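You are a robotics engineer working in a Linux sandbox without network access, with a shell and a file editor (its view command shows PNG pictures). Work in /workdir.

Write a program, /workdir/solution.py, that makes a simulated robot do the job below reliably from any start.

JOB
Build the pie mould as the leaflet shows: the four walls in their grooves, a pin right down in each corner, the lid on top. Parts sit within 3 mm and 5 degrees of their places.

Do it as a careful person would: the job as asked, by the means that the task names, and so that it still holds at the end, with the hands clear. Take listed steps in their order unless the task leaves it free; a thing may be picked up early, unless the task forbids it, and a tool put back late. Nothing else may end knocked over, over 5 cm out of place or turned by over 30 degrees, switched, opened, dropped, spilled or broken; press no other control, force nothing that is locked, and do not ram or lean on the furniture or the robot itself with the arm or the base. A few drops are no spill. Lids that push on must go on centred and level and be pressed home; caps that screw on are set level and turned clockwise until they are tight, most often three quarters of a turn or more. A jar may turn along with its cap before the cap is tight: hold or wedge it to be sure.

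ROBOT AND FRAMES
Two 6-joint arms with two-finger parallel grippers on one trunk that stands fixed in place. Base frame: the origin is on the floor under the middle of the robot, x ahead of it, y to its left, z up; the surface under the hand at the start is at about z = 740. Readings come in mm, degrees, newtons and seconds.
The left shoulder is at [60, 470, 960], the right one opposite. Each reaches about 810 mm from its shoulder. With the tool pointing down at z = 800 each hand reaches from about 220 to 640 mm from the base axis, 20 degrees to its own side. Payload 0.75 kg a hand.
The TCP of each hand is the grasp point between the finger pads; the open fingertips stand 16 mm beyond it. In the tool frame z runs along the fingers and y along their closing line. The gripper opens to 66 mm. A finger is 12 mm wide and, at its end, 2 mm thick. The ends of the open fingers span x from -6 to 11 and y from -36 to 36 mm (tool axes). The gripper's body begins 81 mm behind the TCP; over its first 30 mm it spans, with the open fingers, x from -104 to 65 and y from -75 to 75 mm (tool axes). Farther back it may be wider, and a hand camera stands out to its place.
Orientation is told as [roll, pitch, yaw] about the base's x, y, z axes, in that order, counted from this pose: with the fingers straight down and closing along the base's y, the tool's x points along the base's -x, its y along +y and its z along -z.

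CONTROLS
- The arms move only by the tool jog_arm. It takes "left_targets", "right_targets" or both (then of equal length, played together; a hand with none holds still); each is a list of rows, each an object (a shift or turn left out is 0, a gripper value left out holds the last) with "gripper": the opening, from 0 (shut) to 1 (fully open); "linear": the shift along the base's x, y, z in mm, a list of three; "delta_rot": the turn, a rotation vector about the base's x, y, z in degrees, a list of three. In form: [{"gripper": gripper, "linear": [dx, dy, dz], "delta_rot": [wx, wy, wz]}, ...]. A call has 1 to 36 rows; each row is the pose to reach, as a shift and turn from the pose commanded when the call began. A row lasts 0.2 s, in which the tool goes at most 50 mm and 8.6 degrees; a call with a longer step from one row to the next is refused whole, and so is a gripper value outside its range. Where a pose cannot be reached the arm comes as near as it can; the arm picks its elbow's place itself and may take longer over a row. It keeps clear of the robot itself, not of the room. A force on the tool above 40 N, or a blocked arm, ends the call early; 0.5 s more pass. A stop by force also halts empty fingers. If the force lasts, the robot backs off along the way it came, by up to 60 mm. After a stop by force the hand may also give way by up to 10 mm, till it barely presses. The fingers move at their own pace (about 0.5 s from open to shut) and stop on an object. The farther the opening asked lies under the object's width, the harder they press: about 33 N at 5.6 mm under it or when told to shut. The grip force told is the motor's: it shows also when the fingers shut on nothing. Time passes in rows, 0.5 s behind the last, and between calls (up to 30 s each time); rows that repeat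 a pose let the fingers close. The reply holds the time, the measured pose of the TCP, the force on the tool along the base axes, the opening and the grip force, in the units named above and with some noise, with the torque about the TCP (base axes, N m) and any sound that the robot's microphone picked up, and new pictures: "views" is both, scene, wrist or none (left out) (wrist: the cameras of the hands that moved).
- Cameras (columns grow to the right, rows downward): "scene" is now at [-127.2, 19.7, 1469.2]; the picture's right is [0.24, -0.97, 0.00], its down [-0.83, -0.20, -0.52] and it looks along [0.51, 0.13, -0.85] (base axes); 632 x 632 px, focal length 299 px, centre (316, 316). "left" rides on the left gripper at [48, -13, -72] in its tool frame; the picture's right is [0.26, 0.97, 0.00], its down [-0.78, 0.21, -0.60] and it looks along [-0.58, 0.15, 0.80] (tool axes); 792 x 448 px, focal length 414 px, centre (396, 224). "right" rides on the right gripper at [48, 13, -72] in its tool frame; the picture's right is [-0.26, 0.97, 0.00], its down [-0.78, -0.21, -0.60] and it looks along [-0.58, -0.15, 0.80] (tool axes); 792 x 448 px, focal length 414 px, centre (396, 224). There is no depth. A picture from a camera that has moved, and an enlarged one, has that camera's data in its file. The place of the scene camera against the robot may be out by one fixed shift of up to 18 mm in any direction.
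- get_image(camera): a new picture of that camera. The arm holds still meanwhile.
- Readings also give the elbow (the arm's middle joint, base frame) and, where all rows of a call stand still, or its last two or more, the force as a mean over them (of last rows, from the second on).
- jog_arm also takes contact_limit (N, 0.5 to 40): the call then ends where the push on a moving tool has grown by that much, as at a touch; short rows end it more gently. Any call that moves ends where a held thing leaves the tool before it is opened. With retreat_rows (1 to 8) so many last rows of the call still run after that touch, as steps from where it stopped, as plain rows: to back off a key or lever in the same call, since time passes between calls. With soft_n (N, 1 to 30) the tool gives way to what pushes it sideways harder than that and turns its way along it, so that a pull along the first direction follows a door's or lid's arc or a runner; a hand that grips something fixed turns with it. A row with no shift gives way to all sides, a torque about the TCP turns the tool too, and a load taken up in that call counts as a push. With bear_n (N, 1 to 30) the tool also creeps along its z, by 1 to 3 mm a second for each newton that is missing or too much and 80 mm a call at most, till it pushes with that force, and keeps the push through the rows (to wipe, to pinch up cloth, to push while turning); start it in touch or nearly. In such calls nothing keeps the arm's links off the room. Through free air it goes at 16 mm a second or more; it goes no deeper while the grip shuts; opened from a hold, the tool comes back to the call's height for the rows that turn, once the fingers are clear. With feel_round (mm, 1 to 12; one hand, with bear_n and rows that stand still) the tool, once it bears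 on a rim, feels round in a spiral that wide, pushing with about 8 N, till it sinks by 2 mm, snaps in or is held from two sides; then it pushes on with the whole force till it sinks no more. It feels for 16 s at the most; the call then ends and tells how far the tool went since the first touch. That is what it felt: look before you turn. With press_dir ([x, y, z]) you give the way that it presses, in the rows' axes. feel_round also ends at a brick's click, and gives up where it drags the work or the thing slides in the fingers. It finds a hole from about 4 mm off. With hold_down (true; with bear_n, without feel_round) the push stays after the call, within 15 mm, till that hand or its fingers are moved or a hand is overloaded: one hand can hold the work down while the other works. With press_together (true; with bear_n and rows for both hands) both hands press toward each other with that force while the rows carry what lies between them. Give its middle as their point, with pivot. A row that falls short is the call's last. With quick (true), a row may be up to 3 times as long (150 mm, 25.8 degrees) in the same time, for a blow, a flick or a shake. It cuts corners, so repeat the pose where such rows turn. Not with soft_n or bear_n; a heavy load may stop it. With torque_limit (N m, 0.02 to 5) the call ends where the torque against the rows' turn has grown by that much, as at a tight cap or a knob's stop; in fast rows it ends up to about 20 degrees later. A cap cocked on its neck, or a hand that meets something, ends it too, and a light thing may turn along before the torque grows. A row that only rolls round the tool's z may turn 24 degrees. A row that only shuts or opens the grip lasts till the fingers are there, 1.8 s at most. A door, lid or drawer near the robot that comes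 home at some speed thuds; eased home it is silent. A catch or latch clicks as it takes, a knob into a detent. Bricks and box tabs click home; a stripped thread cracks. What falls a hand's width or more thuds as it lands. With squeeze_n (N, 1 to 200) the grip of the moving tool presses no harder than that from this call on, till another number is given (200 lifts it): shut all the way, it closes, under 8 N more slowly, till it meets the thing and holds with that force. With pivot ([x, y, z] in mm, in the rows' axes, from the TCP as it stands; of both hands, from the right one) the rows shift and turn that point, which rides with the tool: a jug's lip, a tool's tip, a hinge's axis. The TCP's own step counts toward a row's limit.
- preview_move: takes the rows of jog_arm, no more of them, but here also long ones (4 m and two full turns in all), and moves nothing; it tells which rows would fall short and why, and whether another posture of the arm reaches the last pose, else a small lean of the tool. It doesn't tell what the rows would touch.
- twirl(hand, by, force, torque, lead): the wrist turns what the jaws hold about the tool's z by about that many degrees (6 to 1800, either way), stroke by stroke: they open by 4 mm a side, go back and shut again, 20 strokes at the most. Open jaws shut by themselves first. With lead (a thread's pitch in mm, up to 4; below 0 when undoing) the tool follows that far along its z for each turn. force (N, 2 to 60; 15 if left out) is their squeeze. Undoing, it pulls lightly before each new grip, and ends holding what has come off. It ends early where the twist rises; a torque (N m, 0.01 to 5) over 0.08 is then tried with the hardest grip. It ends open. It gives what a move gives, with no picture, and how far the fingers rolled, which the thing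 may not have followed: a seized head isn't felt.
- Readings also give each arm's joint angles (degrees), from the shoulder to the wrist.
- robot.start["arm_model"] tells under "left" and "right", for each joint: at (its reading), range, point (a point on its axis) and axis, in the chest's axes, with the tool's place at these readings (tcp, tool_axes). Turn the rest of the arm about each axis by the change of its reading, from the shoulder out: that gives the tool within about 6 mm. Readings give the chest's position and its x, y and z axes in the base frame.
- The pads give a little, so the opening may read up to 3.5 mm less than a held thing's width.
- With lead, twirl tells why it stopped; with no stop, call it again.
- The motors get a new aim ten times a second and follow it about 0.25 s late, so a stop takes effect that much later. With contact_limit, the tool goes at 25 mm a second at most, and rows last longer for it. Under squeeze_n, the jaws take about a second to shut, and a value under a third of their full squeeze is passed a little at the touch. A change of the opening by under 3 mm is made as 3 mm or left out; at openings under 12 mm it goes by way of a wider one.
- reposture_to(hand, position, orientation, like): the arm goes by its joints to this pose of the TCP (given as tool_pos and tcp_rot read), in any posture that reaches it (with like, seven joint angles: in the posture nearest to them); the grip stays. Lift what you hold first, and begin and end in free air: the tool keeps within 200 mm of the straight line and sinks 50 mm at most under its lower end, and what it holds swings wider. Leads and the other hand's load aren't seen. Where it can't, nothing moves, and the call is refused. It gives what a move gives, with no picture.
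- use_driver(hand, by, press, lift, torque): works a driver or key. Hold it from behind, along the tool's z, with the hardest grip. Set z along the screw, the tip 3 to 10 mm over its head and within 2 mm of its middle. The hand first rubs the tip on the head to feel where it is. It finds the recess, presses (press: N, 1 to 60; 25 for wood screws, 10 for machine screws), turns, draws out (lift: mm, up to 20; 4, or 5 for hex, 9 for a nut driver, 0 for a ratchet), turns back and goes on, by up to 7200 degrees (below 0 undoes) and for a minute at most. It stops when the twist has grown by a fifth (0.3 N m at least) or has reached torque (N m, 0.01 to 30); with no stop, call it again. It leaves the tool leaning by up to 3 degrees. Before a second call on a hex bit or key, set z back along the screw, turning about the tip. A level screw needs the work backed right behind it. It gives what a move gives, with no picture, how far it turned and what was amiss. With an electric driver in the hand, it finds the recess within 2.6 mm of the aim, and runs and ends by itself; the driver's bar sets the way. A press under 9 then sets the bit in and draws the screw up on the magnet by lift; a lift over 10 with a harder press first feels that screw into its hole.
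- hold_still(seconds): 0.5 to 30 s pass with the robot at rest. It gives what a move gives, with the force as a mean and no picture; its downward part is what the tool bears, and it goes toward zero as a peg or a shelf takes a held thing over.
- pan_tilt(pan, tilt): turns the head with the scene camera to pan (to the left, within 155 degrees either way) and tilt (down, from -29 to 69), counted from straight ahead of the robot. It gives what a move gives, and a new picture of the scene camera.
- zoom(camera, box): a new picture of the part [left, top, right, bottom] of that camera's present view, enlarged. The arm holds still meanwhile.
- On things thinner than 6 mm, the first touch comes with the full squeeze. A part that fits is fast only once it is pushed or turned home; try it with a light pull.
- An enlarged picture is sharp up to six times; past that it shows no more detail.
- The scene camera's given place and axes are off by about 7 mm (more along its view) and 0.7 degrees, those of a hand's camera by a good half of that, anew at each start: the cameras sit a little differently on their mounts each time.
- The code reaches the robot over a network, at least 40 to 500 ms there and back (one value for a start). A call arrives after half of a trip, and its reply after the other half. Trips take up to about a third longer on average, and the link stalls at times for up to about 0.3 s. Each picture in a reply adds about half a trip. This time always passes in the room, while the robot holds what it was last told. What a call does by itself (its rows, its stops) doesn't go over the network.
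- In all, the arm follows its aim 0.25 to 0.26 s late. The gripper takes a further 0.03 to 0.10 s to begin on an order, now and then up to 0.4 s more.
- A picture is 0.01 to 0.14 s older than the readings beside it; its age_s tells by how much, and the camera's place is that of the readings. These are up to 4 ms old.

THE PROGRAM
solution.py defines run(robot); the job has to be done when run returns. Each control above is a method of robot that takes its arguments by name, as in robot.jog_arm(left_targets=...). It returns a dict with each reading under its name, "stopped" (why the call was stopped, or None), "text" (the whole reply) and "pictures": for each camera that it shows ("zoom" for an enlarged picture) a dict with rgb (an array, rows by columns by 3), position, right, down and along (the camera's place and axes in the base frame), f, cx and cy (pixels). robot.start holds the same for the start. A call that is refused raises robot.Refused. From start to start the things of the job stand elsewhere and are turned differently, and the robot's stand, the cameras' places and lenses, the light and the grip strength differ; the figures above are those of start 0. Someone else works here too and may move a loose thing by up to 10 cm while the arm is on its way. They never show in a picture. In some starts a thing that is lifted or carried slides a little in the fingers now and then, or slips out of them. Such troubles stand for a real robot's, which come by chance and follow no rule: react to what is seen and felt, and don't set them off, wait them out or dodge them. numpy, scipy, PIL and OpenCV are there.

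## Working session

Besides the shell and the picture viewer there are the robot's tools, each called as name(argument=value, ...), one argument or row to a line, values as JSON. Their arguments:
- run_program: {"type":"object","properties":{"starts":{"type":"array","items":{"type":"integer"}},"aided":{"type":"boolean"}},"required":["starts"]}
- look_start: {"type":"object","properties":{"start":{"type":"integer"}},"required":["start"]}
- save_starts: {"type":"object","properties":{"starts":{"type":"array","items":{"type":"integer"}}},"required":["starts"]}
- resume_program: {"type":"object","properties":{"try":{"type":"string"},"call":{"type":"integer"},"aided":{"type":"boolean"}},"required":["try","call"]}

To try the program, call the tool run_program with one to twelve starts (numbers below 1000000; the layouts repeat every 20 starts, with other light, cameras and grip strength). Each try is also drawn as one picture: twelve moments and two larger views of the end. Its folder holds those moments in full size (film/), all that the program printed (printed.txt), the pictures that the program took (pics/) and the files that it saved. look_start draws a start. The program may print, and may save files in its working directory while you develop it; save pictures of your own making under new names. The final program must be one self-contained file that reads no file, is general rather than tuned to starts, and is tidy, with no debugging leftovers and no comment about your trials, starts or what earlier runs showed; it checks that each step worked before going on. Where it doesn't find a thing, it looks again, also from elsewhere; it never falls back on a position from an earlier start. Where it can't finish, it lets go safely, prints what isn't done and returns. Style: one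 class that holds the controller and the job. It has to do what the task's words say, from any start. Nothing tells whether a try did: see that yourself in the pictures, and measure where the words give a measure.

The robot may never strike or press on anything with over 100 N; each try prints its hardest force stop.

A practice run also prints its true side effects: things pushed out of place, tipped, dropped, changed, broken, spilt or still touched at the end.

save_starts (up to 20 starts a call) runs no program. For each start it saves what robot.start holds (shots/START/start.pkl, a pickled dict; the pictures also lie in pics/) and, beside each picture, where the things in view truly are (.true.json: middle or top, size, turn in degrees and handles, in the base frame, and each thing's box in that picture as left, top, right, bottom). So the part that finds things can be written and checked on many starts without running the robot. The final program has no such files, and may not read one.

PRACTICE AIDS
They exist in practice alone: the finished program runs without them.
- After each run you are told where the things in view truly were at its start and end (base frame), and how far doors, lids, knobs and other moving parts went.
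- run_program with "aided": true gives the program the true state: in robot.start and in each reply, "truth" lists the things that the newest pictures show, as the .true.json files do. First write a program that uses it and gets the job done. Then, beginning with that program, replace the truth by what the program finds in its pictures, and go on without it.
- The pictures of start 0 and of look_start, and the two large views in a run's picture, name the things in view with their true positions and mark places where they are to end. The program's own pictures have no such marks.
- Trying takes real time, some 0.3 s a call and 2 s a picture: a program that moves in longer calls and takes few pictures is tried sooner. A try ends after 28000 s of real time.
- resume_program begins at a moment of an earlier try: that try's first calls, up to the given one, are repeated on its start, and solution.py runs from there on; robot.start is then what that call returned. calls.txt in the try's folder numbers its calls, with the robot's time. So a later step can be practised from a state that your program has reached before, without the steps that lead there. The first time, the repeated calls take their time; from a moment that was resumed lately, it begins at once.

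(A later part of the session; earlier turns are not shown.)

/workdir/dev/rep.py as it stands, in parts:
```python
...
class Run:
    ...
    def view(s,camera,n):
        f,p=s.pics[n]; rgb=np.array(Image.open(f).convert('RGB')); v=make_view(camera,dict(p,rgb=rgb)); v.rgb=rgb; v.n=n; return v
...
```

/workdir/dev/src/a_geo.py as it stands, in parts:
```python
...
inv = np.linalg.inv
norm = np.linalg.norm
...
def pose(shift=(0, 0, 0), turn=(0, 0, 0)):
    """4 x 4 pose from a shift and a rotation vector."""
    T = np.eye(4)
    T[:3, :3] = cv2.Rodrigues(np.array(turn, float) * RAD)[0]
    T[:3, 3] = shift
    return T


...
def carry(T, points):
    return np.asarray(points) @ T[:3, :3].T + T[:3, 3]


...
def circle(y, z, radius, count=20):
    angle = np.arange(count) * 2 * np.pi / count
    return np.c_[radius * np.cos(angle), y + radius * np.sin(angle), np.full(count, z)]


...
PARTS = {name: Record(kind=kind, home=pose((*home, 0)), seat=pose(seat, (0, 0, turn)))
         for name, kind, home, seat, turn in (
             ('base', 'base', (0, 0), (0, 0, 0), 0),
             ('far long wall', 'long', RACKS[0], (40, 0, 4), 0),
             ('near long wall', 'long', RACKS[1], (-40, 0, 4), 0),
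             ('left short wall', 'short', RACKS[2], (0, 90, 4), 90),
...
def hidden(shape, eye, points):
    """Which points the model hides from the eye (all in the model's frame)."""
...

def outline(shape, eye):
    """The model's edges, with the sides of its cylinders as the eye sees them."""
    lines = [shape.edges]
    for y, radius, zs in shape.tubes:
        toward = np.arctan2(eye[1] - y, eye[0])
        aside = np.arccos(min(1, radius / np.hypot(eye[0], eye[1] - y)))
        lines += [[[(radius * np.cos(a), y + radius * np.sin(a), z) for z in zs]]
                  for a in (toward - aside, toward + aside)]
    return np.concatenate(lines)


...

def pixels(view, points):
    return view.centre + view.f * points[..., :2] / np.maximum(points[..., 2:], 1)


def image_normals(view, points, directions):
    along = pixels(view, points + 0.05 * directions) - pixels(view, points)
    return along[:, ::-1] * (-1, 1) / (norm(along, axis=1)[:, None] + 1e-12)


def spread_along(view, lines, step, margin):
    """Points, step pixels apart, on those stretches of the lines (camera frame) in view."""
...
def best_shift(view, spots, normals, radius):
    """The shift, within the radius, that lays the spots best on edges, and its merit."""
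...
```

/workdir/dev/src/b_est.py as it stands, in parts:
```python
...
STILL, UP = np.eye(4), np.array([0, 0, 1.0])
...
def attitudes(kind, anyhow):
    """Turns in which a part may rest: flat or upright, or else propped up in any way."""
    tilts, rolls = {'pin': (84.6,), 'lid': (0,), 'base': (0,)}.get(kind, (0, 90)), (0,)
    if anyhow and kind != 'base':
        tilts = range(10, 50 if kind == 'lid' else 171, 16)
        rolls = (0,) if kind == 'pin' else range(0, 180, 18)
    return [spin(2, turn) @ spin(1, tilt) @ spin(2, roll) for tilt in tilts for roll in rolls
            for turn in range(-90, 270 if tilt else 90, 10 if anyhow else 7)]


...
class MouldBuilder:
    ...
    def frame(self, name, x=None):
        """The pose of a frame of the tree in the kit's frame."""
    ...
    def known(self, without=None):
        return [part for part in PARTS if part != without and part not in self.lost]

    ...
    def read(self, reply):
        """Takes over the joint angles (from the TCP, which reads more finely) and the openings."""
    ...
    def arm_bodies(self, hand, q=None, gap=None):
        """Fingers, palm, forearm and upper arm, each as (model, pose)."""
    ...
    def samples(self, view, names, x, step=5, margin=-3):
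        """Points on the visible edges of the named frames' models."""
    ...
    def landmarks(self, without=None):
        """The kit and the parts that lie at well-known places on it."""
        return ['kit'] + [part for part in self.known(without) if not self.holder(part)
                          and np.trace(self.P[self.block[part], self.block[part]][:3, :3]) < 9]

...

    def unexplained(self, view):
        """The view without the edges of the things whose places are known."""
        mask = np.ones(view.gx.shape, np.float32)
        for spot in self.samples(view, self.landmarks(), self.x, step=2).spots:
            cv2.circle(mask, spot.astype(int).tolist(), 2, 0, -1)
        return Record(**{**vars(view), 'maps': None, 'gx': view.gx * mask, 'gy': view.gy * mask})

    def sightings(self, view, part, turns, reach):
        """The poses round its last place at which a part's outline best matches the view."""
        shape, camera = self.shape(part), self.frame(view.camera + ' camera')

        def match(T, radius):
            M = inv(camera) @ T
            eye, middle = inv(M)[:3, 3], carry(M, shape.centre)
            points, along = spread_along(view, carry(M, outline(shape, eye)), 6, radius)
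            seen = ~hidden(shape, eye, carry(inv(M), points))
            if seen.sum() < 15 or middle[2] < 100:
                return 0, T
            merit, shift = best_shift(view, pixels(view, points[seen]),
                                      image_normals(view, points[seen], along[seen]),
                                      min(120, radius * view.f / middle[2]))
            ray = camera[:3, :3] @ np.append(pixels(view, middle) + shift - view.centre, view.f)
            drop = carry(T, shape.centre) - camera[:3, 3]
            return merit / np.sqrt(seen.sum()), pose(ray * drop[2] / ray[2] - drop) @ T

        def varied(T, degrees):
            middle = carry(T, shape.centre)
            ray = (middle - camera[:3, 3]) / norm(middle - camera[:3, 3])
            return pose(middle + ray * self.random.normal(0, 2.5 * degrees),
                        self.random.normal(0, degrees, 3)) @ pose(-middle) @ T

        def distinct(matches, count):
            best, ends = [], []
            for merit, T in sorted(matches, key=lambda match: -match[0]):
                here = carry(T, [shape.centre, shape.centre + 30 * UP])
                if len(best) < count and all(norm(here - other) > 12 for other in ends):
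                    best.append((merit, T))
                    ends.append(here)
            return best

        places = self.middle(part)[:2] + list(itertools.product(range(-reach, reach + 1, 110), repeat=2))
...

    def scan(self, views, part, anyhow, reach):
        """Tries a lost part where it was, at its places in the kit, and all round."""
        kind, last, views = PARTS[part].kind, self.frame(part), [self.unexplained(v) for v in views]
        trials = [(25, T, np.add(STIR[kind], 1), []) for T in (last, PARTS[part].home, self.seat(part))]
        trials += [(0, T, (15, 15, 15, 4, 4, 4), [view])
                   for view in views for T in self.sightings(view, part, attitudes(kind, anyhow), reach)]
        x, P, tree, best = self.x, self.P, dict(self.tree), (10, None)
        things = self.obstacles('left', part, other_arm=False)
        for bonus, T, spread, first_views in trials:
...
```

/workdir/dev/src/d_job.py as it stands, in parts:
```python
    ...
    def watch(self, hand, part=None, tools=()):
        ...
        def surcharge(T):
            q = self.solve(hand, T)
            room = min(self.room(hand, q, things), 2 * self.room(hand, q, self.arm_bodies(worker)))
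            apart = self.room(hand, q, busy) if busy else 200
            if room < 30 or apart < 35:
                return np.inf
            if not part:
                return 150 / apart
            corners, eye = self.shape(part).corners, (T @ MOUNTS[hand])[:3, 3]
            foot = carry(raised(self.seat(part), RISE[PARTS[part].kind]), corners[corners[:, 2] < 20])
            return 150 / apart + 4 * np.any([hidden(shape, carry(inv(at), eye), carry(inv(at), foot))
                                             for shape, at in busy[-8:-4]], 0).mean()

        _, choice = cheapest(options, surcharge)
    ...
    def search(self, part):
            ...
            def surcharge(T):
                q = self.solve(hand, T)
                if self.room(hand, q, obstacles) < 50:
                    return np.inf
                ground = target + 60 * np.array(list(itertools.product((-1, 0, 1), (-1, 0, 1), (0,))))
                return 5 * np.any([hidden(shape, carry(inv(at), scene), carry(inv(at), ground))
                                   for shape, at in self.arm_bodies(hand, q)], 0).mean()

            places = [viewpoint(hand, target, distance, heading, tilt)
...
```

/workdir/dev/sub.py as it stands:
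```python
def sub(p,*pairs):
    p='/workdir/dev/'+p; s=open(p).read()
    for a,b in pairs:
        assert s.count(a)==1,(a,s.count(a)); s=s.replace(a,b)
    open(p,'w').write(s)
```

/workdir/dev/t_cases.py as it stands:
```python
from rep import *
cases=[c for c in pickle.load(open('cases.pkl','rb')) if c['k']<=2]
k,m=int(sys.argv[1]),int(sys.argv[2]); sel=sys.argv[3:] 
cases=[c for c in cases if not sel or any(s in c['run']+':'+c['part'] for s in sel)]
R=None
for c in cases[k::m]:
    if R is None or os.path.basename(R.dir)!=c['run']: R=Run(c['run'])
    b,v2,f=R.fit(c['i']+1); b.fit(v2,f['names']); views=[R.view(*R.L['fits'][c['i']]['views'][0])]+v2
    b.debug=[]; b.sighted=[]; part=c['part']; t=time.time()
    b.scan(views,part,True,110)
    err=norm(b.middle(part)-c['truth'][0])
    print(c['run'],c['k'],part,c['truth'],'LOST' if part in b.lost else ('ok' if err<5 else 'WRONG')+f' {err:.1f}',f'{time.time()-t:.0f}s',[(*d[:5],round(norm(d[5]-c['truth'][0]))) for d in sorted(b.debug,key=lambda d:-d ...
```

View /tmp/m.png

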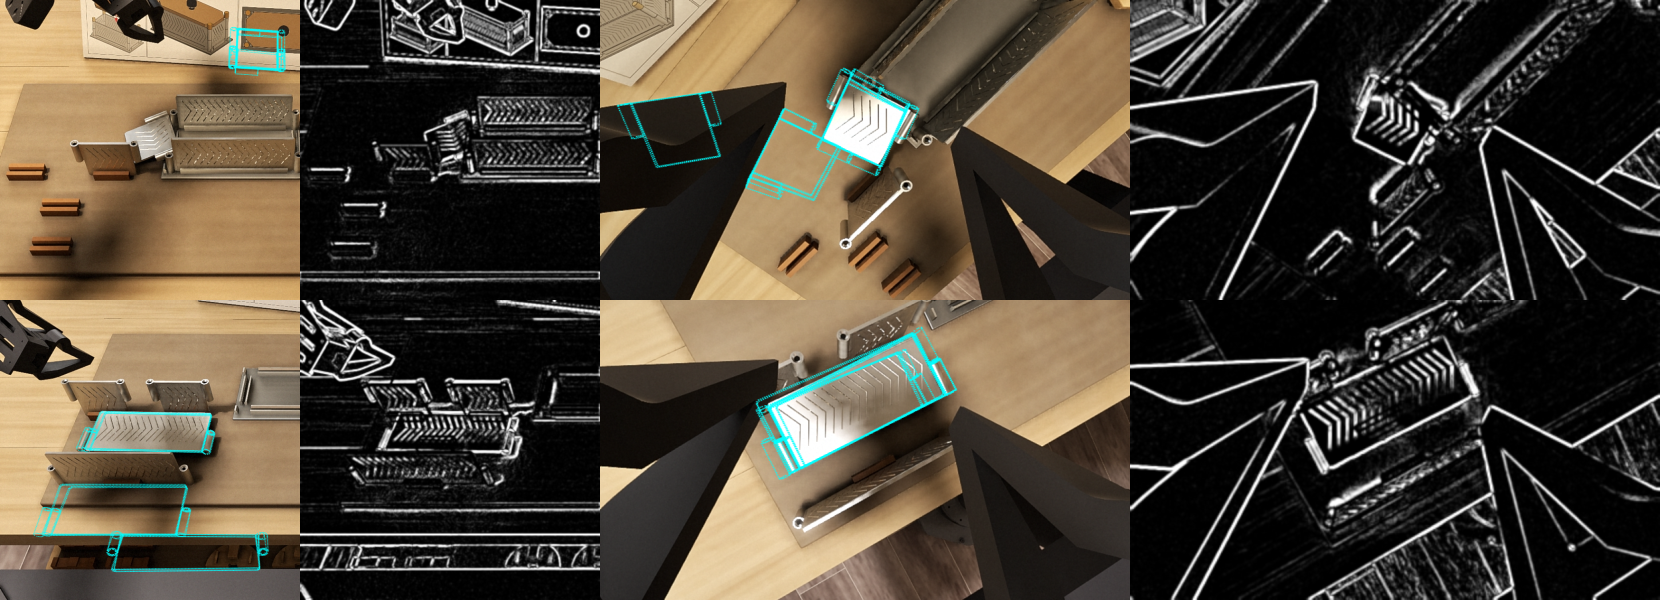

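```bash
cd /workdir/dev; python3 - <<'EOF'
s=open('src/b_est.py').read()
a=s.index("    def unexplained(self"); b=s.index("    def scan(self")
new='''    def unexplained(self, view):
        """The view without the arms, the room and the edges of things whose places are known."""
        camera = self.frame(view.camera + ' camera')
        grid = np.moveaxis(np.mgrid[2:view.size[0]:4, 2:view.size[1]:4], 0, 2).transpose(1, 0, 2)
        ground = on_level(view, camera, grid.reshape(-1, 2), 0)
        free = (np.abs(ground[:, 0] + 14) < 214) & ~screened(
            self.arm_bodies('left') + self.arm_bodies('right'), camera[:3, 3], ground)
        mask = cv2.erode(free.reshape(grid.shape[:2]).astype(np.float32), np.ones((5, 5)))
        mask = cv2.resize(mask, view.size.tolist())
        for spot in self.samples(view, self.landmarks(), self.x, step=2).spots:
            cv2.circle(mask, spot.astype(int).tolist(), 2, 0, -1)
        return Record(**{**vars(view), 'maps': None, 'gx': view.gx * mask[..., None],
                         'gy': view.gy * mask[..., None]})

    def sightings(self, view, part, turns, reach):
        """The poses round its last place at which a part's outline best matches the view."""
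        shape, camera = self.shape(part), self.frame(view.camera + ' camera')
        coarse = view if PARTS[part].kind == 'pin' else halved(view)

        def match(view, T, radius):
            M = inv(camera) @ T
            eye, middle = inv(M)[:3, 3], carry(M, shape.centre)
            points, along = spread_along(view, carry(M, outline(shape, eye)), 5, radius)
            seen = ~hidden(shape, eye, carry(inv(M), points))
            if seen.sum() < 15 or middle[2] < 100:
                return 0, T
            merit, shift = best_shift(view, pixels(view, points[seen]),
                                      image_normals(view, points[seen], along[seen]),
                                      min(120, radius * view.f / middle[2]))
            place = carry(T, shape.centre)
            return (merit / np.sqrt(seen.sum()),
                    pose(on_level(view, camera, pixels(view, middle) + shift, place[2]) - place) @ T)

        def varied(T, degrees):
            middle = carry(T, shape.centre)
            ray = (middle - camera[:3, 3]) / norm(middle - camera[:3, 3])
            return pose(middle + ray * self.random.normal(0, 2.5 * degrees),
                        self.random.normal(0, degrees, 3)) @ pose(-middle) @ T

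        def distinct(matches, count):
            best, ends = [], []
            for _, T in sorted(matches, key=lambda match: -match[0]):
                here = carry(T, [shape.centre, shape.centre + 30 * UP])
                if len(best) < count and all(norm(here - other) > 12 for other in ends):
                    best.append(T)
                    ends.append(here)
            return best

        radius = 60 if coarse is view else 110
        span = np.arange(radius - reach, reach, 2 * radius)
        places = self.middle(part)[:2] + list(itertools.product(span - span.mean(), repeat=2))
        matches = [match(coarse, pose((*place - carry(turn, shape.centre)[:2],
                                       -carry(turn, shape.corners)[:, 2].min())) @ turn, radius + 10)
                   for place in places for turn in turns]
        for seen_in, count, degrees in ((coarse, 80, 7), (coarse, 40, 5), (view, 30, 3)):
            matches = [match(seen_in, varied(T, degrees * (i > 0)), 10)
                       for T in distinct(matches, count) for i in range(20)]
        return distinct(matches, 6)

'''
open('src/b_est.py','w').write(s[:a]+new+s[b:])
from sub import sub
sub('src/a_geo.py',
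('''def outline(shape, eye):''','''def screened(bodies, eye, points):
    """Which points any of the bodies, each a (model, pose), hides from the eye."""
    return np.any([hidden(shape, carry(inv(T), eye), carry(inv(T), points)) for shape, T in bodies], 0)


def outline(shape, eye):'''),
('''def pixels(view, points):''','''def halved(view):
    size = view.size // 2
    gx, gy = [2 * cv2.resize(g, size.tolist(), interpolation=cv2.INTER_AREA) for g in (view.gx, view.gy)]
    return Record(f=view.f / 2, centre=view.centre / 2, size=size, maps=None, gx=gx, gy=gy)


def on_level(view, camera, spots, height):
    """Where the rays through these spots come down to that height."""
    rays = (spots - view.centre) @ camera[:3, :2].T + view.f * camera[:3, 2]
    return camera[:3, 3] + rays * (height - camera[2, 3]) / np.minimum(rays[..., 2:], -1)


def pixels(view, points):'''))
sub('src/b_est.py',
("""        tilts = range(10, 50 if kind == 'lid' else 171, 16)
        rolls = (0,) if kind == 'pin' else range(0, 180, 18)
""","""        tilts = range(10, 51 if kind == 'lid' else 171, 20)
        rolls = (0,) if kind == 'pin' else range(0, 180, 20)
"""),
("10 if anyhow else 7)]","15 if anyhow else 8)]"))
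sub('src/d_job.py',
("""            return 150 / apart + 4 * np.any([hidden(shape, carry(inv(at), eye), carry(inv(at), foot))
                                             for shape, at in busy[-8:-4]], 0).mean()
""","""            return 150 / apart + 4 * screened(busy[-8:-4], eye, foot).mean()
"""),
("""                return 5 * np.any([hidden(shape, carry(inv(at), scene), carry(inv(at), ground))
                                   for shape, at in self.arm_bodies(hand, q)], 0).mean()
""","""                return 5 * screened(self.arm_bodies(hand, q), scene, ground).mean()
"""))
EOF
export OMP_NUM_THREADS=1
(timeout 570 python3 t_cases.py 0 2 > /tmp/p1.txt 2>&1 & timeout 570 python3 t_cases.py 1 2 > /tmp/p2.txt 2>&1; wait); cat /tmp/p1.txt /tmp/p2.txt | sort | sed 's/array//' | tr -d '()' | cut -c10-
```

```text
40 1 left short wall [-10., 117.,  23.], 52 ok 0.6 10s [104, 0, 1.33, 319, -1, 1, 102, 0, 1.32, 319, -1, 1]
40 2 left short wall [-10., 117.,  23.], 52 ok 0.5 10s [64, 0, 1.18, 346, -1, 0, 63, 0, 1.18, 348, -1, 0, 62, 0, 1.18, 348, -1, 0, 0, 0, 1.39, 134, 16, 172]
42 1 right short wall [-113.,   -3., -747.], 90 LOST 7s []
42 2 right short wall [-113.,   -3., -747.], 90 LOST 8s []
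43 1 left short wall [ 11., 139.,  11.], 82 ok 0.2 9s [153, 0, 1.63, 244, 0, 0, 150, 0, 1.61, 247, 0, 0, 82, 0, 1.32, 254, -4, 0, 67, 0, 1.29, 231, -1, 10]
44 1 far right pin [-335., -389., -747.], 86 LOST 5s []
44 1 left short wall [ 11., 124.,  12.], 79 WRONG 174.2 9s [24, 0, 1.25, 98, -2, 173, 0, 0, 1.47, 106, 13, 163, 0, 0, 1.47, 123, -5, 173]
44 2 far right pin [-335., -389., -747.], 86 LOST 5s [0, 0, 1.52, 40, 10, 843, 0, 0, 1.44, 41, 10, 851, 0, 0, 1.75, 33, 25, 851, 0, 0, 1.82, 35, 26, 859]
44 2 left short wall [ 11., 124.,  12.], 79 ok 0.9 9s [120, 0, 1.42, 284, -1, 1, 119, 0, 1.42, 284, -1, 1, 61, 0, 1.22, 278, -3, 1, 59, 0, 1.21, 276, -3, 1]
46 1 far long wall [-87., 217.,  15.], 90 ok 1.6 12s [205, 0, 1.44, 465, 0, 2, 195, 0, 1.4, 483, 0, 2, 195, 0, 1.41, 473, 0, 2, 190, 0, 1.4, 473, 0, 2]
46 1 near right pin [-140., -244.,    5.], 86 ok 1.4 6s [33, 0, 1.57, 58, -2, 2, 0, 0, 1.52, 42, -4, 4, 0, 0, 1.55, 36, -4, 8]
46 2 near right pin [-140., -244.,    5.], 86 ok 2.6 7s [51, 25, 1.47, 56, -3, 3, 30, 0, 1.51, 60, -2, 2, 0, 0, 1.42, 42, -4, 5]
48 1 lid [ -58., -265.,   21.], 0 ok 1.8 9s [402, 0, 1.91, 442, -1, 2, 402, 0, 1.91, 442, -1, 2, 402, 0, 1.91, 442, -1, 2, 402, 0, 1.91, 442, -1, 2]
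48 1 near long wall [-150.,  209.,   36.], 0 LOST 12s []
48 1 near right pin [-140., -268.,    5.], 86 LOST 6s [0, 0, 1.2, 81, -9, 93, 0, 0, 1.22, 57, -6, 90]
48 2 lid [ -58., -265.,   21.], 0 ok 1.6 9s [412, 0, 1.84, 489, 0, 1, 408, 0, 1.83, 491, 0, 1, 382, 0, 1.86, 444, -1, 2, 382, 0, 1.86, 444, -1, 2]
49 1 far long wall [-100.,  248.,   50.], 0 ok 0.8 13s [253, 0, 1.51, 494, 1, 1, 130, 0, 1.26, 498, 1, 7, 128, 0, 1.27, 473, 1, 7, 91, 0, 1.19, 468, 0, 8]
49 1 near left pin [-166., -216.,   40.], 2 ok 0.7 6s [53, 25, 1.46, 60, -11, 1, 52, 25, 1.45, 60, -11, 1, 19, 0, 1.36, 51, -3, 10, 18, 0, 1.36, 51, -4, 9]
49 1 near right pin [-132., -133.,    5.], 86 ok 1.6 5s [55, 0, 1.55, 100, 1, 2, 50, 0, 1.51, 98, -2, 1, 0, 0, 1.25, 54, -4, 7]
50 1 near long wall [-68.,   3.,  11.], 105 ok 1.5 11s [240, 0, 1.46, 520, -1, 2, 235, 0, 1.45, 520, -1, 2, 232, 0, 1.46, 506, 0, 1, 221, 0, 1.44, 498, -1, 2]
51 1 near left pin [-32.,  79.,  53.], 11 WRONG 8.1 5s [15, 0, 1.28, 54, 1, 8, 14, 0, 1.26, 53, 1, 8, 12, 0, 1.23, 53, 1, 9, 11, 0, 1.21, 53, 1, 8]
51 1 near long wall [-99.,  91.,   5.], 90 ok 1.3 12s [303, 0, 1.6, 505, 0, 1, 301, 0, 1.59, 507, 0, 1, 298, 0, 1.59, 505, 0, 1, 294, 0, 1.58, 508, 0, 1]
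51 2 near left pin [-32.,  79.,  53.], 11 WRONG 153.8 6s [29, 0, 1.49, 60, -3, 154, 28, 0, 1.52, 54, -4, 142, 22, 0, 1.26, 84, -1, 153]
52 1 left short wall [ -6., 179.,   9.], 77 ok 1.9 10s [57, 0, 1.27, 211, -1, 3, 0, 0, 1.19, 224, -4, 1, 0, 0, 1.18, 224, -4, 1]
52 1 lid [   8., -181.,   53.], 24 ok 1.3 10s [356, 0, 1.73, 486, -1, 1, 352, 0, 1.73, 485, -1, 1, 351, 0, 1.73, 484, -1, 1, 349, 0, 1.72, 485, -1, 1]
52 2 left short wall [ -6., 179.,   9.], 77 LOST 8s [0, 0, 1.24, 199, -4, 1, 0, 0, 1.23, 217, -4, 4]
52 2 lid [   8., -181.,   53.], 24 ok 1.9 10s [330, 0, 1.74, 447, -2, 2, 329, 0, 1.74, 446, -2, 2]
57 1 left short wall [-68., 384.,  -2.], 97 ok 1.2 10s [137, 0, 1.48, 283, 0, 1, 135, 0, 1.46, 295, 0, 1, 134, 0, 1.47, 287, 0, 1, 133, 0, 1.45, 294, 0, 1]
57 1 near long wall [-100.,    0.,   36.], 0 ok 2.0 12s [165, 25, 1.33, 422, -2, 1, 75, 0, 1.2, 372, -4, 5, 70, 0, 1.18, 389, -2, 8]
57 2 near long wall [-101.,    0.,   36.], 0 ok 1.1 12s [144, 25, 1.32, 379, -1, 1, 107, 0, 1.24, 443, -2, 2]
```

```bash
cd /workdir/dev && wc -l src/*.py && cat src/a_geo.py
```

```text
  439 src/a_geo.py
  522 src/b_est.py
  195 src/c_move.py
  489 src/d_job.py
  178 src/y_dbg.py
    4 src/z_run.py
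 1827 total
"""Builds the pie mould: long walls, short walls, a pin in each corner, the lid.

Places are reckoned in the kit's frame (mm, degrees; origin on the board under the middle of
the mould's base, z up, y along the long grooves). One Kalman filter holds where the robot
stands, the errors of its joints and cameras, and the pose of every part; it is fed by fitting
the edges of simple models to the pictures. Grasps and routes are planned against the same
models, and every move is made in joint space with the joints' sag and friction allowed for.
"""
import functools
import itertools
from collections import Counter
from types import SimpleNamespace as Record

import cv2
import numpy as np
from scipy.spatial import ConvexHull
from scipy.spatial.transform import Rotation

inv = np.linalg.inv
norm = np.linalg.norm
RAD = np.pi / 180


# ---------------------------------------------------------------- rigid poses

def pose(shift=(0, 0, 0), turn=(0, 0, 0)):
    """4 x 4 pose from a shift and a rotation vector."""
    T = np.eye(4)
    T[:3, :3] = cv2.Rodrigues(np.array(turn, float) * RAD)[0]
    T[:3, 3] = shift
    return T


def spin(axis, angle):
    return pose(turn=np.eye(3)[axis] * angle)


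def turn_of(T):
    return Rotation.from_matrix(T[:3, :3]).as_rotvec(degrees=True)


def carry(T, points):
    return np.asarray(points) @ T[:3, :3].T + T[:3, 3]


def blend(A, B, share):
    """The pose that share of the straight way from A to B."""
    step = inv(A) @ B
    return A @ pose(step[:3, 3] * share, turn_of(step) * share)


def twists(points, axes):
    """Motion (shift at the origin, turn) for one degree about each of these lines."""
    return np.r_[np.cross(points, axes).T, np.transpose(axes)] * RAD


# ---------------------------------------------------------------- the arms

HANDS = {'left': -1, 'right': 1}
OTHER = {'left': 'right', 'right': 'left'}
UPPER_ARM, FOREARM, WRIST_TO_TCP = np.array([59.55, 0, 300]), 300.0, 199.7
LOWEST = np.array([-168, -100, 19, -168, 7, -168])
HIGHEST = np.array([168, 69, 170, 168, 121, 168])
FRICTION = np.array([0.31, 0.73, 0.33, 0.21, 0.11, 0.26])  # half the dead band, degrees
SOFTNESS = np.array([0, 0.14, 0.14, 0.55, 0.4, 0])         # sag, degrees per N m
OPEN, EMPTY = 66.0, 0.8                                    # openings of the fingers
TOOL_DOWN = spin(1, 180)
PAD = np.array([4.0, 0, 10])                               # middle of the grip, tool frame
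MOUNTS = {'left': pose((48.3, -12.75, -71.2), (-31.177, -23.949, 72.444)),
          'right': pose((48.24, 12.79, -71.6), (-25.679, -33.342, 100.795))}


def links(hand, q):
    """Frames at the six joints and at the TCP, relative to the shoulder."""
    side = HANDS[hand]
    waist = spin(2, side * q[0])
    shoulder = waist @ spin(1, q[1])
    elbow = shoulder @ pose(UPPER_ARM, (0, q[2], 0))
    roll = elbow @ pose((0, 0, FOREARM), (0, 0, side * q[3]))
    pitch = roll @ spin(1, q[4])
    twist = pitch @ spin(2, side * q[5])
    return np.array([waist, shoulder, elbow, roll, pitch, twist,
                     twist @ pose((0, 0, WRIST_TO_TCP))])


def joint_lines(hand, frames):
    """A point on each joint's axis, and that axis."""
    signs = np.array([HANDS[hand], 1, 1, HANDS[hand], 1, HANDS[hand]])
    return frames[:6, :3, 3], frames[range(6), :3, [2, 1, 1, 2, 1, 2]] * signs[:, None]


def joints_for(hand, T, bend=1):
    """Joint angles for TCP poses relative to the shoulder; a straight arm where it is too far."""
    x, y, z = (T[..., :3, 3] - T[..., :3, 2] * WRIST_TO_TCP).T
    upper, crank = norm(UPPER_ARM), np.arctan2(UPPER_ARM[0], UPPER_ARM[2])
    span = np.clip(np.sqrt(x * x + y * y + z * z), 20, upper + FOREARM - 1e-6)
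    heading = np.arctan2(y, x)
    shoulder = (np.arctan2(np.hypot(x, y), z) - crank
                - np.arccos((upper ** 2 + span ** 2 - FOREARM ** 2) / (2 * upper * span)))
    elbow = np.arccos((span ** 2 - upper ** 2 - FOREARM ** 2) / (2 * upper * FOREARM)) + crank
    c, s, cp, sp = np.cos(heading), np.sin(heading), np.cos(shoulder + elbow), np.sin(shoulder + elbow)
    M = T[..., :3, :3].swapaxes(-1, -2) @ np.array([(c * cp, s * cp, -sp), (-s, c, 0 * c),
                                                    (c * sp, s * sp, cp)]).T
    side = HANDS[hand]
    return np.array([side * heading, shoulder, elbow,
                     side * np.arctan2(bend * M[..., 2, 1], bend * M[..., 2, 0]),
                     bend * np.arccos(np.clip(M[..., 2, 2], -1, 1)),
                     side * np.arctan2(bend * M[..., 1, 2], -bend * M[..., 0, 2])]).T / RAD


def sag(hand, q):
    """How far the joints hang from their command under the arm's own weight."""
    frames = links(hand, q)
    points, axes = joint_lines(hand, frames)
    weights = [(points[2] / 2, 8, 1), ((points[2] + points[3]) / 2, 7, 2),
               (points[3] + 90 * frames[6, :3, 2], 9, 5)]
    torque = sum((np.cross(at - points, (0, 0, -newtons)) * axes).sum(1) * (np.arange(6) <= last)
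                 for at, newtons, last in weights)
    return SOFTNESS * torque / 1000


def strain(q):
    """Cost of postures: grows near the joints' stops, a straight elbow or a straight wrist."""
    room = np.minimum(q - LOWEST, HIGHEST - q) / (20, 5, 25, 30, 25, 15)
    return np.where(room < 0, np.inf, np.maximum(1 - room, 0) ** 2) @ (2, 3, 6, 2, 4, 1)


def tool_axes(heading, tilt, roll):
    """A tool that points down, tilted up toward the heading, and rolled about itself."""
    return spin(2, heading) @ spin(1, -tilt) @ TOOL_DOWN @ spin(2, roll)


# ---------------------------------------------------------------- models of things

def loop(outline):
    return np.stack([outline, np.roll(outline, -1, 0)], 1)


def circle(y, z, radius, count=20):
    angle = np.arange(count) * 2 * np.pi / count
    return np.c_[radius * np.cos(angle), y + radius * np.sin(angle), np.full(count, z)]


def loft(near, far):
    """A convex piece between two outlines."""
    near, far = np.array(near, float), np.array(far, float)
    return Record(corners=np.r_[near, far], tubes=[],
                  edges=np.r_[loop(near), loop(far), np.stack([near, far], 1)])


def prism(outline, sweep):
    return loft(outline, np.add(outline, sweep))


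def rectangle(xs, ys, z):
    return [(xs[0], ys[0], z), (xs[1], ys[0], z), (xs[1], ys[1], z), (xs[0], ys[1], z)]


def box(xs, ys, zs):
    return loft(rectangle(xs, ys, zs[0]), rectangle(xs, ys, zs[1]))


def tube(y, radius, zs, rings):
    """An upright cylinder; rings are the (height, radius) of its visible circles."""
    return Record(corners=np.r_[circle(y, zs[0], radius, 12), circle(y, zs[1], radius, 12)],
                  tubes=[(y, radius, zs)],
                  edges=np.reshape([loop(circle(y, z, r * 1.008)) for z, r in rings], (-1, 2, 3)))


def model(pieces, grow=-0.15, probes=True):
    """Edges for the cameras, and bounding planes and probe points for clearances."""
    planes = [np.unique(ConvexHull(p.corners).equations.round(6), axis=0) for p in pieces]
    most = max(map(len, planes))
    planes = np.array([np.resize(p, (most, 4)) for p in planes]) - (0, 0, 0, grow)
    corners = np.concatenate([p.corners for p in pieces])
    lines = np.concatenate([np.stack(np.split(p.corners, 2), 1)[::3] if p.tubes
                            else loft(*np.split(p.corners, 2)).edges for p in pieces])
    points = [np.linspace(a, b, 2 + int(norm(b - a) / max(8, 3 * grow))) for a, b in lines]
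    centre = (corners.min(0) + corners.max(0)) / 2
    return Record(edges=np.concatenate([p.edges for p in pieces]), planes=planes, grow=grow,
                  tubes=[t for p in pieces for t in p.tubes], corners=corners, centre=centre,
                  points=np.unique(np.concatenate(points).round(1), axis=0) if probes else None,
                  radius=norm(corners - centre, axis=1).max() + grow)


RACKS = [(-105, 235), (-165, 235), (-45, 295), (-45, 173)]


def board_pieces():
    """The board with the pin block and the wall racks."""
    return [box((-200.7, 138), (-344.8, 344.8), (-9.2, 0)),
            box((-177.3, -153.1), (-325.8, -150.1), (0, 30.3)),
            *(box((x + 3.9 * side, x + 10 * side), (y - 25, y + 25), (0, 14))
              for x, y in RACKS for side in (-1, 1))]


def base_pieces():
    """The mould's base plate with the rails of its grooves."""
    plate = box((-53.2, 53.2), (-103.35, 103.35), (0, 2.9))
    plate.edges = plate.edges[4:8]
    pieces, rail = [plate], [(1.8, 4), (5.8, 4), (5.8, 14), (3.8, 14), (1.8, 11)]
    for a, b in itertools.product((-1, 1), repeat=2):
        pieces += [prism([(40 * a + b * u, -76, z) for u, z in rail], (0, 152, 0)),
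                   prism([(-27, 90 * a + b * u, z) for u, z in rail], (54, 0, 0)),
                   prism([(40 * a - 5, b * (94.3 + u), z) for u, z in rail], (10, 0, 0))]
    return pieces


def wall_pieces(half, knuckle_zs, chamfer):
    end = half - 6.2
    outline = [(-end, 0), (end, 0), (end, 72 - chamfer), (end - chamfer, 72),
               (chamfer - end, 72), (-end, 72 - chamfer)]
    rings = [(knuckle_zs[0], 5.5), (knuckle_zs[1], 5.5), (knuckle_zs[1], 4.1)]
    return [prism([(-1.55, y, z) for y, z in outline], (3.1, 0, 0)),
            tube(-half, 5.5, knuckle_zs, rings), tube(half, 5.5, knuckle_zs, rings)]


def lid_pieces():
    def octagon(x, y, cut, z):
        half = [(x, y - cut), (x - cut, y), (cut - x, y), (-x, y - cut)]
        return [(s * a, s * b, z) for s in (1, -1) for a, b in half]

    plug = prism(octagon(36, 86, 9, 0), (0, 0, 8))
    plug.edges = plug.edges[:0]
    return [prism(octagon(42.7, 92.8, 18.7, 8), (0, 0, 9)), plug,
            tube(0, 7.6, (17, 28.3), [(17, 7.6)]),
            tube(0, 13.7, (28.3, 40.5), [(28.3, 13.7), (40.5, 13.7)])]


def pin_pieces():
    return [tube(0, 2, (4, 65), []), tube(0, 0.6, (0, 2), [(0.5, 0.5)]),
            tube(0, 6.4, (65, 80), [(65, 6.4), (80, 6.4)])]


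PIECES = {'long': wall_pieces(90, (0, 36), 2), 'short': wall_pieces(40, (36.5, 72), 0.01),
          'pin': pin_pieces(), 'lid': lid_pieces(), 'base': base_pieces()}
MODELS = {kind: model(pieces, probes=kind != 'base') for kind, pieces in PIECES.items()}
KIT = model(board_pieces(), probes=False)
LID_MARGIN = model([box((-53, 53), (-103, 103), (2, 40))])
ROOM = model([box((-1200, 1200), (-1200, 1200), (-200, -12)),          # the table
              box((240, 1200), (-1200, 1200), (-12, 600))],            # the leaflet and beyond
             probes=False)
DECK = model([box((-400, 168), (-700, 700), (600, 830))], probes=False)
COLUMN = model([tube(0, 85, (-110, 45), []), tube(0, 135, (-220, -110), [])], probes=False)
UPPER = model([box((-30, 30), (-35, 35), (0, 320)), box((0, 85), (-35, 35), (275, 325))], 5)
FORE = model([box((-25, 25), (-30, 30), (0, 325))], 5)


@functools.lru_cache(None)
def palm_model(hand):
    """The gripper's body: rail, motor, wrist, bracket and camera."""
    y = MOUNTS[hand][1, 3]
    return model([box((-30, 25), (-75, 75), (-111, -81)), box((-32, 32), (-35, 35), (-200, -111)),
                  box((-104, -30), (-23, 23), (-140, -84)),
                  box((34, 65), (y - 16, y + 16), (-105, -62))], 4)


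@functools.lru_cache(None)
def finger_model(gap):
    pieces = []
    for side in (-1, 1):
        tip, waist, root = [rectangle(xs, side * (gap / 2 + np.array(ys)), z) for xs, ys, z in (
            ((-1.1, 8.9), (0.2, 2), 16), ((-15.1, 17), (4, 19), -24), ((-28, 33), (4, 28), -50))]
        pieces += [loft(tip, waist), loft(waist, root), prism(root, (0, 0, -31))]
    return model(pieces, 0.5)


def fingertip_outline():
    """The edges that the open fingers show to their own camera."""
    edges = []
    for side in (-1, 1):
        x_near, x_far, y = 8.92, -1.06, OPEN / 2 + 0.23
        edges += [np.array(line) * (1, side, 1) for line in (
            [(x_near, y, 16), (x_far, y, 16)], [(x_far, y, 16), (-15, y + 3.76, -24)],
            [(x_near, y + 1.78, 16), (14, y + 12.46, -9)])]
    return Record(edges=np.array(edges), tubes=[])


FINGERTIPS = fingertip_outline()

# in the leaflet's order: kind, where the kit keeps it, where it belongs on the base
PARTS = {name: Record(kind=kind, home=pose((*home, 0)), seat=pose(seat, (0, 0, turn)))
         for name, kind, home, seat, turn in (
             ('base', 'base', (0, 0), (0, 0, 0), 0),
             ('far long wall', 'long', RACKS[0], (40, 0, 4), 0),
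             ('near long wall', 'long', RACKS[1], (-40, 0, 4), 0),
             ('left short wall', 'short', RACKS[2], (0, 90, 4), 90),
             ('right short wall', 'short', RACKS[3], (0, -90, 4), 90),
             ('far left pin', 'pin', (-165.5, -170), (40, 90, 11), 0),
             ('near right pin', 'pin', (-165.5, -305.5), (-40, -90, 11), 0),
             ('near left pin', 'pin', (-165.5, -215.2), (-40, 90, 11), 0),
             ('far right pin', 'pin', (-165.5, -260.3), (40, -90, 11), 0),
             ('lid', 'lid', (-70, -235), (0, 0, 68.3), 0))}


def clearance(a, pose_a, b, pose_b):
    """A lower bound for the distance between two models; below zero where they overlap."""
    M = inv(pose_b) @ pose_a
    coarse = (b.planes @ np.append(carry(M, a.centre), 1)).max(1) - a.radius
    if coarse.min() > 40:
        return coarse.min()
    least = np.inf
    for probe, planes, T in ((a, b.planes[coarse <= 40], M), (b, a.planes, inv(M))):
        if probe.points is not None:
            depth = planes[..., :3] @ carry(T, probe.points).T + planes[..., 3:]
            least = min(least, depth.max(1).min() - probe.grow)
    return least


def hidden(shape, eye, points):
    """Which points the model hides from the eye (all in the model's frame)."""
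    rays = points - eye
    share = np.clip(rays @ (shape.centre - eye) / (rays * rays).sum(1), 0, 1)
    near = norm(eye + share[:, None] * rays - shape.centre, axis=1) < shape.radius
    height = shape.planes @ np.append(eye, 1)
    outside = height.max(1) > 0
    if near.any() and outside.any():
        slope = shape.planes[outside, :, :3] @ rays[near].T
        crossing = -height[outside, :, None] / np.where(slope == 0, 1e-12, slope)
        enter = np.where(slope < 0, crossing, 0).max(1)
        leave = np.where(slope >= 0, crossing, 1).min(1)
        near[near] = (np.maximum(enter, 0) < np.minimum(leave, 1)).any(0)
        return near
    return np.zeros(len(points), bool)


def screened(bodies, eye, points):
    """Which points any of the bodies, each a (model, pose), hides from the eye."""
    return np.any([hidden(shape, carry(inv(T), eye), carry(inv(T), points)) for shape, T in bodies], 0)


def outline(shape, eye):
    """The model's edges, with the sides of its cylinders as the eye sees them."""
    lines = [shape.edges]
    for y, radius, zs in shape.tubes:
        toward = np.arctan2(eye[1] - y, eye[0])
        aside = np.arccos(min(1, radius / np.hypot(eye[0], eye[1] - y)))
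        lines += [[[(radius * np.cos(a), y + radius * np.sin(a), z) for z in zs]]
                  for a in (toward - aside, toward + aside)]
    return np.concatenate(lines)


# ---------------------------------------------------------------- edges in pictures

BINS, BORDER = 12, 128


def make_view(camera, picture):
    tones = cv2.GaussianBlur(2 * np.sqrt(picture['rgb'].astype(np.float32) + 12), (0, 0), 0.8)
    return Record(camera=camera, f=picture['f'], centre=np.array([picture['cx'], picture['cy']]),
                  size=np.array(tones.shape[1::-1]), maps=None,
                  gx=cv2.Scharr(tones, -1, 1, 0) / 32, gy=cv2.Scharr(tones, -1, 0, 1) / 32)


def halved(view):
    size = view.size // 2
    gx, gy = [2 * cv2.resize(g, size.tolist(), interpolation=cv2.INTER_AREA) for g in (view.gx, view.gy)]
    return Record(f=view.f / 2, centre=view.centre / 2, size=size, maps=None, gx=gx, gy=gy)


def on_level(view, camera, spots, height):
    """Where the rays through these spots come down to that height."""
    rays = (spots - view.centre) @ camera[:3, :2].T + view.f * camera[:3, 2]
    return camera[:3, 3] + rays * (height - camera[2, 3]) / np.minimum(rays[..., 2:], -1)


def pixels(view, points):
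    return view.centre + view.f * points[..., :2] / np.maximum(points[..., 2:], 1)


def image_normals(view, points, directions):
    along = pixels(view, points + 0.05 * directions) - pixels(view, points)
    return along[:, ::-1] * (-1, 1) / (norm(along, axis=1)[:, None] + 1e-12)


def spread_along(view, lines, step, margin):
    """Points, step pixels apart, on those stretches of the lines (camera frame) in view."""
    low, high = view.centre + margin, view.size - view.centre + margin
    sides = np.array([(view.f, 0, low[0]), (-view.f, 0, high[0]),
                      (0, view.f, low[1]), (0, -view.f, high[1])])
    a, b = lines[:, 0] @ sides.T, lines[:, 1] @ sides.T
    cut = a / np.where(a == b, 1e-12, a - b)
    first = np.where(a < 0, np.where(b < 0, 2, cut), 0).max(1)
    last = np.where(b < 0, cut, 1).min(1, initial=1)
    run = lines[:, 1] - lines[:, 0]
    length = norm(pixels(view, lines[:, 0] + last[:, None] * run)
                  - pixels(view, lines[:, 0] + first[:, None] * run), axis=1)
    count = np.where(last > first, length / step + np.arange(len(lines)) * 0.618 % 1, 0).astype(int)
    line = np.repeat(np.arange(len(lines)), count)
    rank = np.arange(len(line)) - (np.cumsum(count) - count)[line]
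    share = first[line] + (rank + 0.5) / count[line] * (last - first)[line]
    return lines[line, 0] + share[:, None] * run[line], run[line] / norm(run[line], axis=1)[:, None]


def edge_peaks(view, spots, normals, reach=12):
    """Offsets and strengths of the like-directed edges along each spot's normal."""
    tangents = normals[:, ::-1] * (1, -1)
    offsets = np.arange(-reach, reach + 1)
    gx = gy = 0
    for aside in (-1.5, 0, 1.5):
        at = ((spots + aside * tangents - 0.5)[:, None]
              + offsets[:, None] * normals[:, None]).astype(np.float32)
        gx = gx + cv2.remap(view.gx, at, None, cv2.INTER_LINEAR) / 3
        gy = gy + cv2.remap(view.gy, at, None, cv2.INTER_LINEAR) / 3
    across, along = [norm(gx * d[:, 0, None, None] + gy * d[:, 1, None, None], axis=2)
                     for d in (normals, tangents)]
    before, here, after = across[:, :-2], across[:, 1:-1], across[:, 2:]
    peak = (here > before) & (here >= after)
    power = np.maximum(here - 2 * along[:, 1:-1], 0) ** 2
    fine = 0.5 * (before - after) / np.minimum(before - 2 * here + after, -1e-6)
    return offsets[1:-1] + peak * fine, peak * power / (power + 0.25)


def edge_maps(view):
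    """Half-size maps, one for each direction, of how much edge there is beyond the clutter."""
    if view.maps is None:
        xx, xy, yy = [(a * b).sum(2) for a, b in
                      ((view.gx, view.gx), (view.gx, view.gy), (view.gy, view.gy))]
        maps = []
        for angle in np.arange(BINS) * np.pi / BINS:
            c, s = float(np.cos(angle)), float(np.sin(angle))
            across = np.abs(c * c * xx + 2 * c * s * xy + s * s * yy)
            power = np.maximum(np.sqrt(across) - 2 * np.sqrt(np.abs(xx + yy - across)), 0) ** 2
            half = cv2.resize(power / (power + 0.5), (view.size // 2).tolist(), interpolation=cv2.INTER_AREA)
            maps.append(cv2.GaussianBlur(half, (0, 0), 0.75)
                        - 0.7 * cv2.GaussianBlur(half, (0, 0), 3.75))
        view.maps = np.pad(maps, ((0, 0), (BORDER, BORDER), (BORDER, BORDER)))
    return view.maps


def best_shift(view, spots, normals, radius):
    """The shift, within the radius, that lays the spots best on edges, and its merit."""
    r = int(radius // 2)
    windows = np.lib.stride_tricks.sliding_window_view(edge_maps(view), (2 * r + 1,) * 2, (1, 2))
    bins = np.round(np.arctan2(normals[:, 1], normals[:, 0]) * BINS / np.pi).astype(int) % BINS
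    cell = np.clip(spots // 2, r - BORDER, view.size // 2 + BORDER - r - 1).astype(int) + BORDER - r
    merit = windows[bins, cell[:, 1], cell[:, 0]].sum(0)
    row, column = np.unravel_index(merit.argmax(), merit.shape)
    return merit.max(), 2.0 * np.array([column - r, row - r])
```

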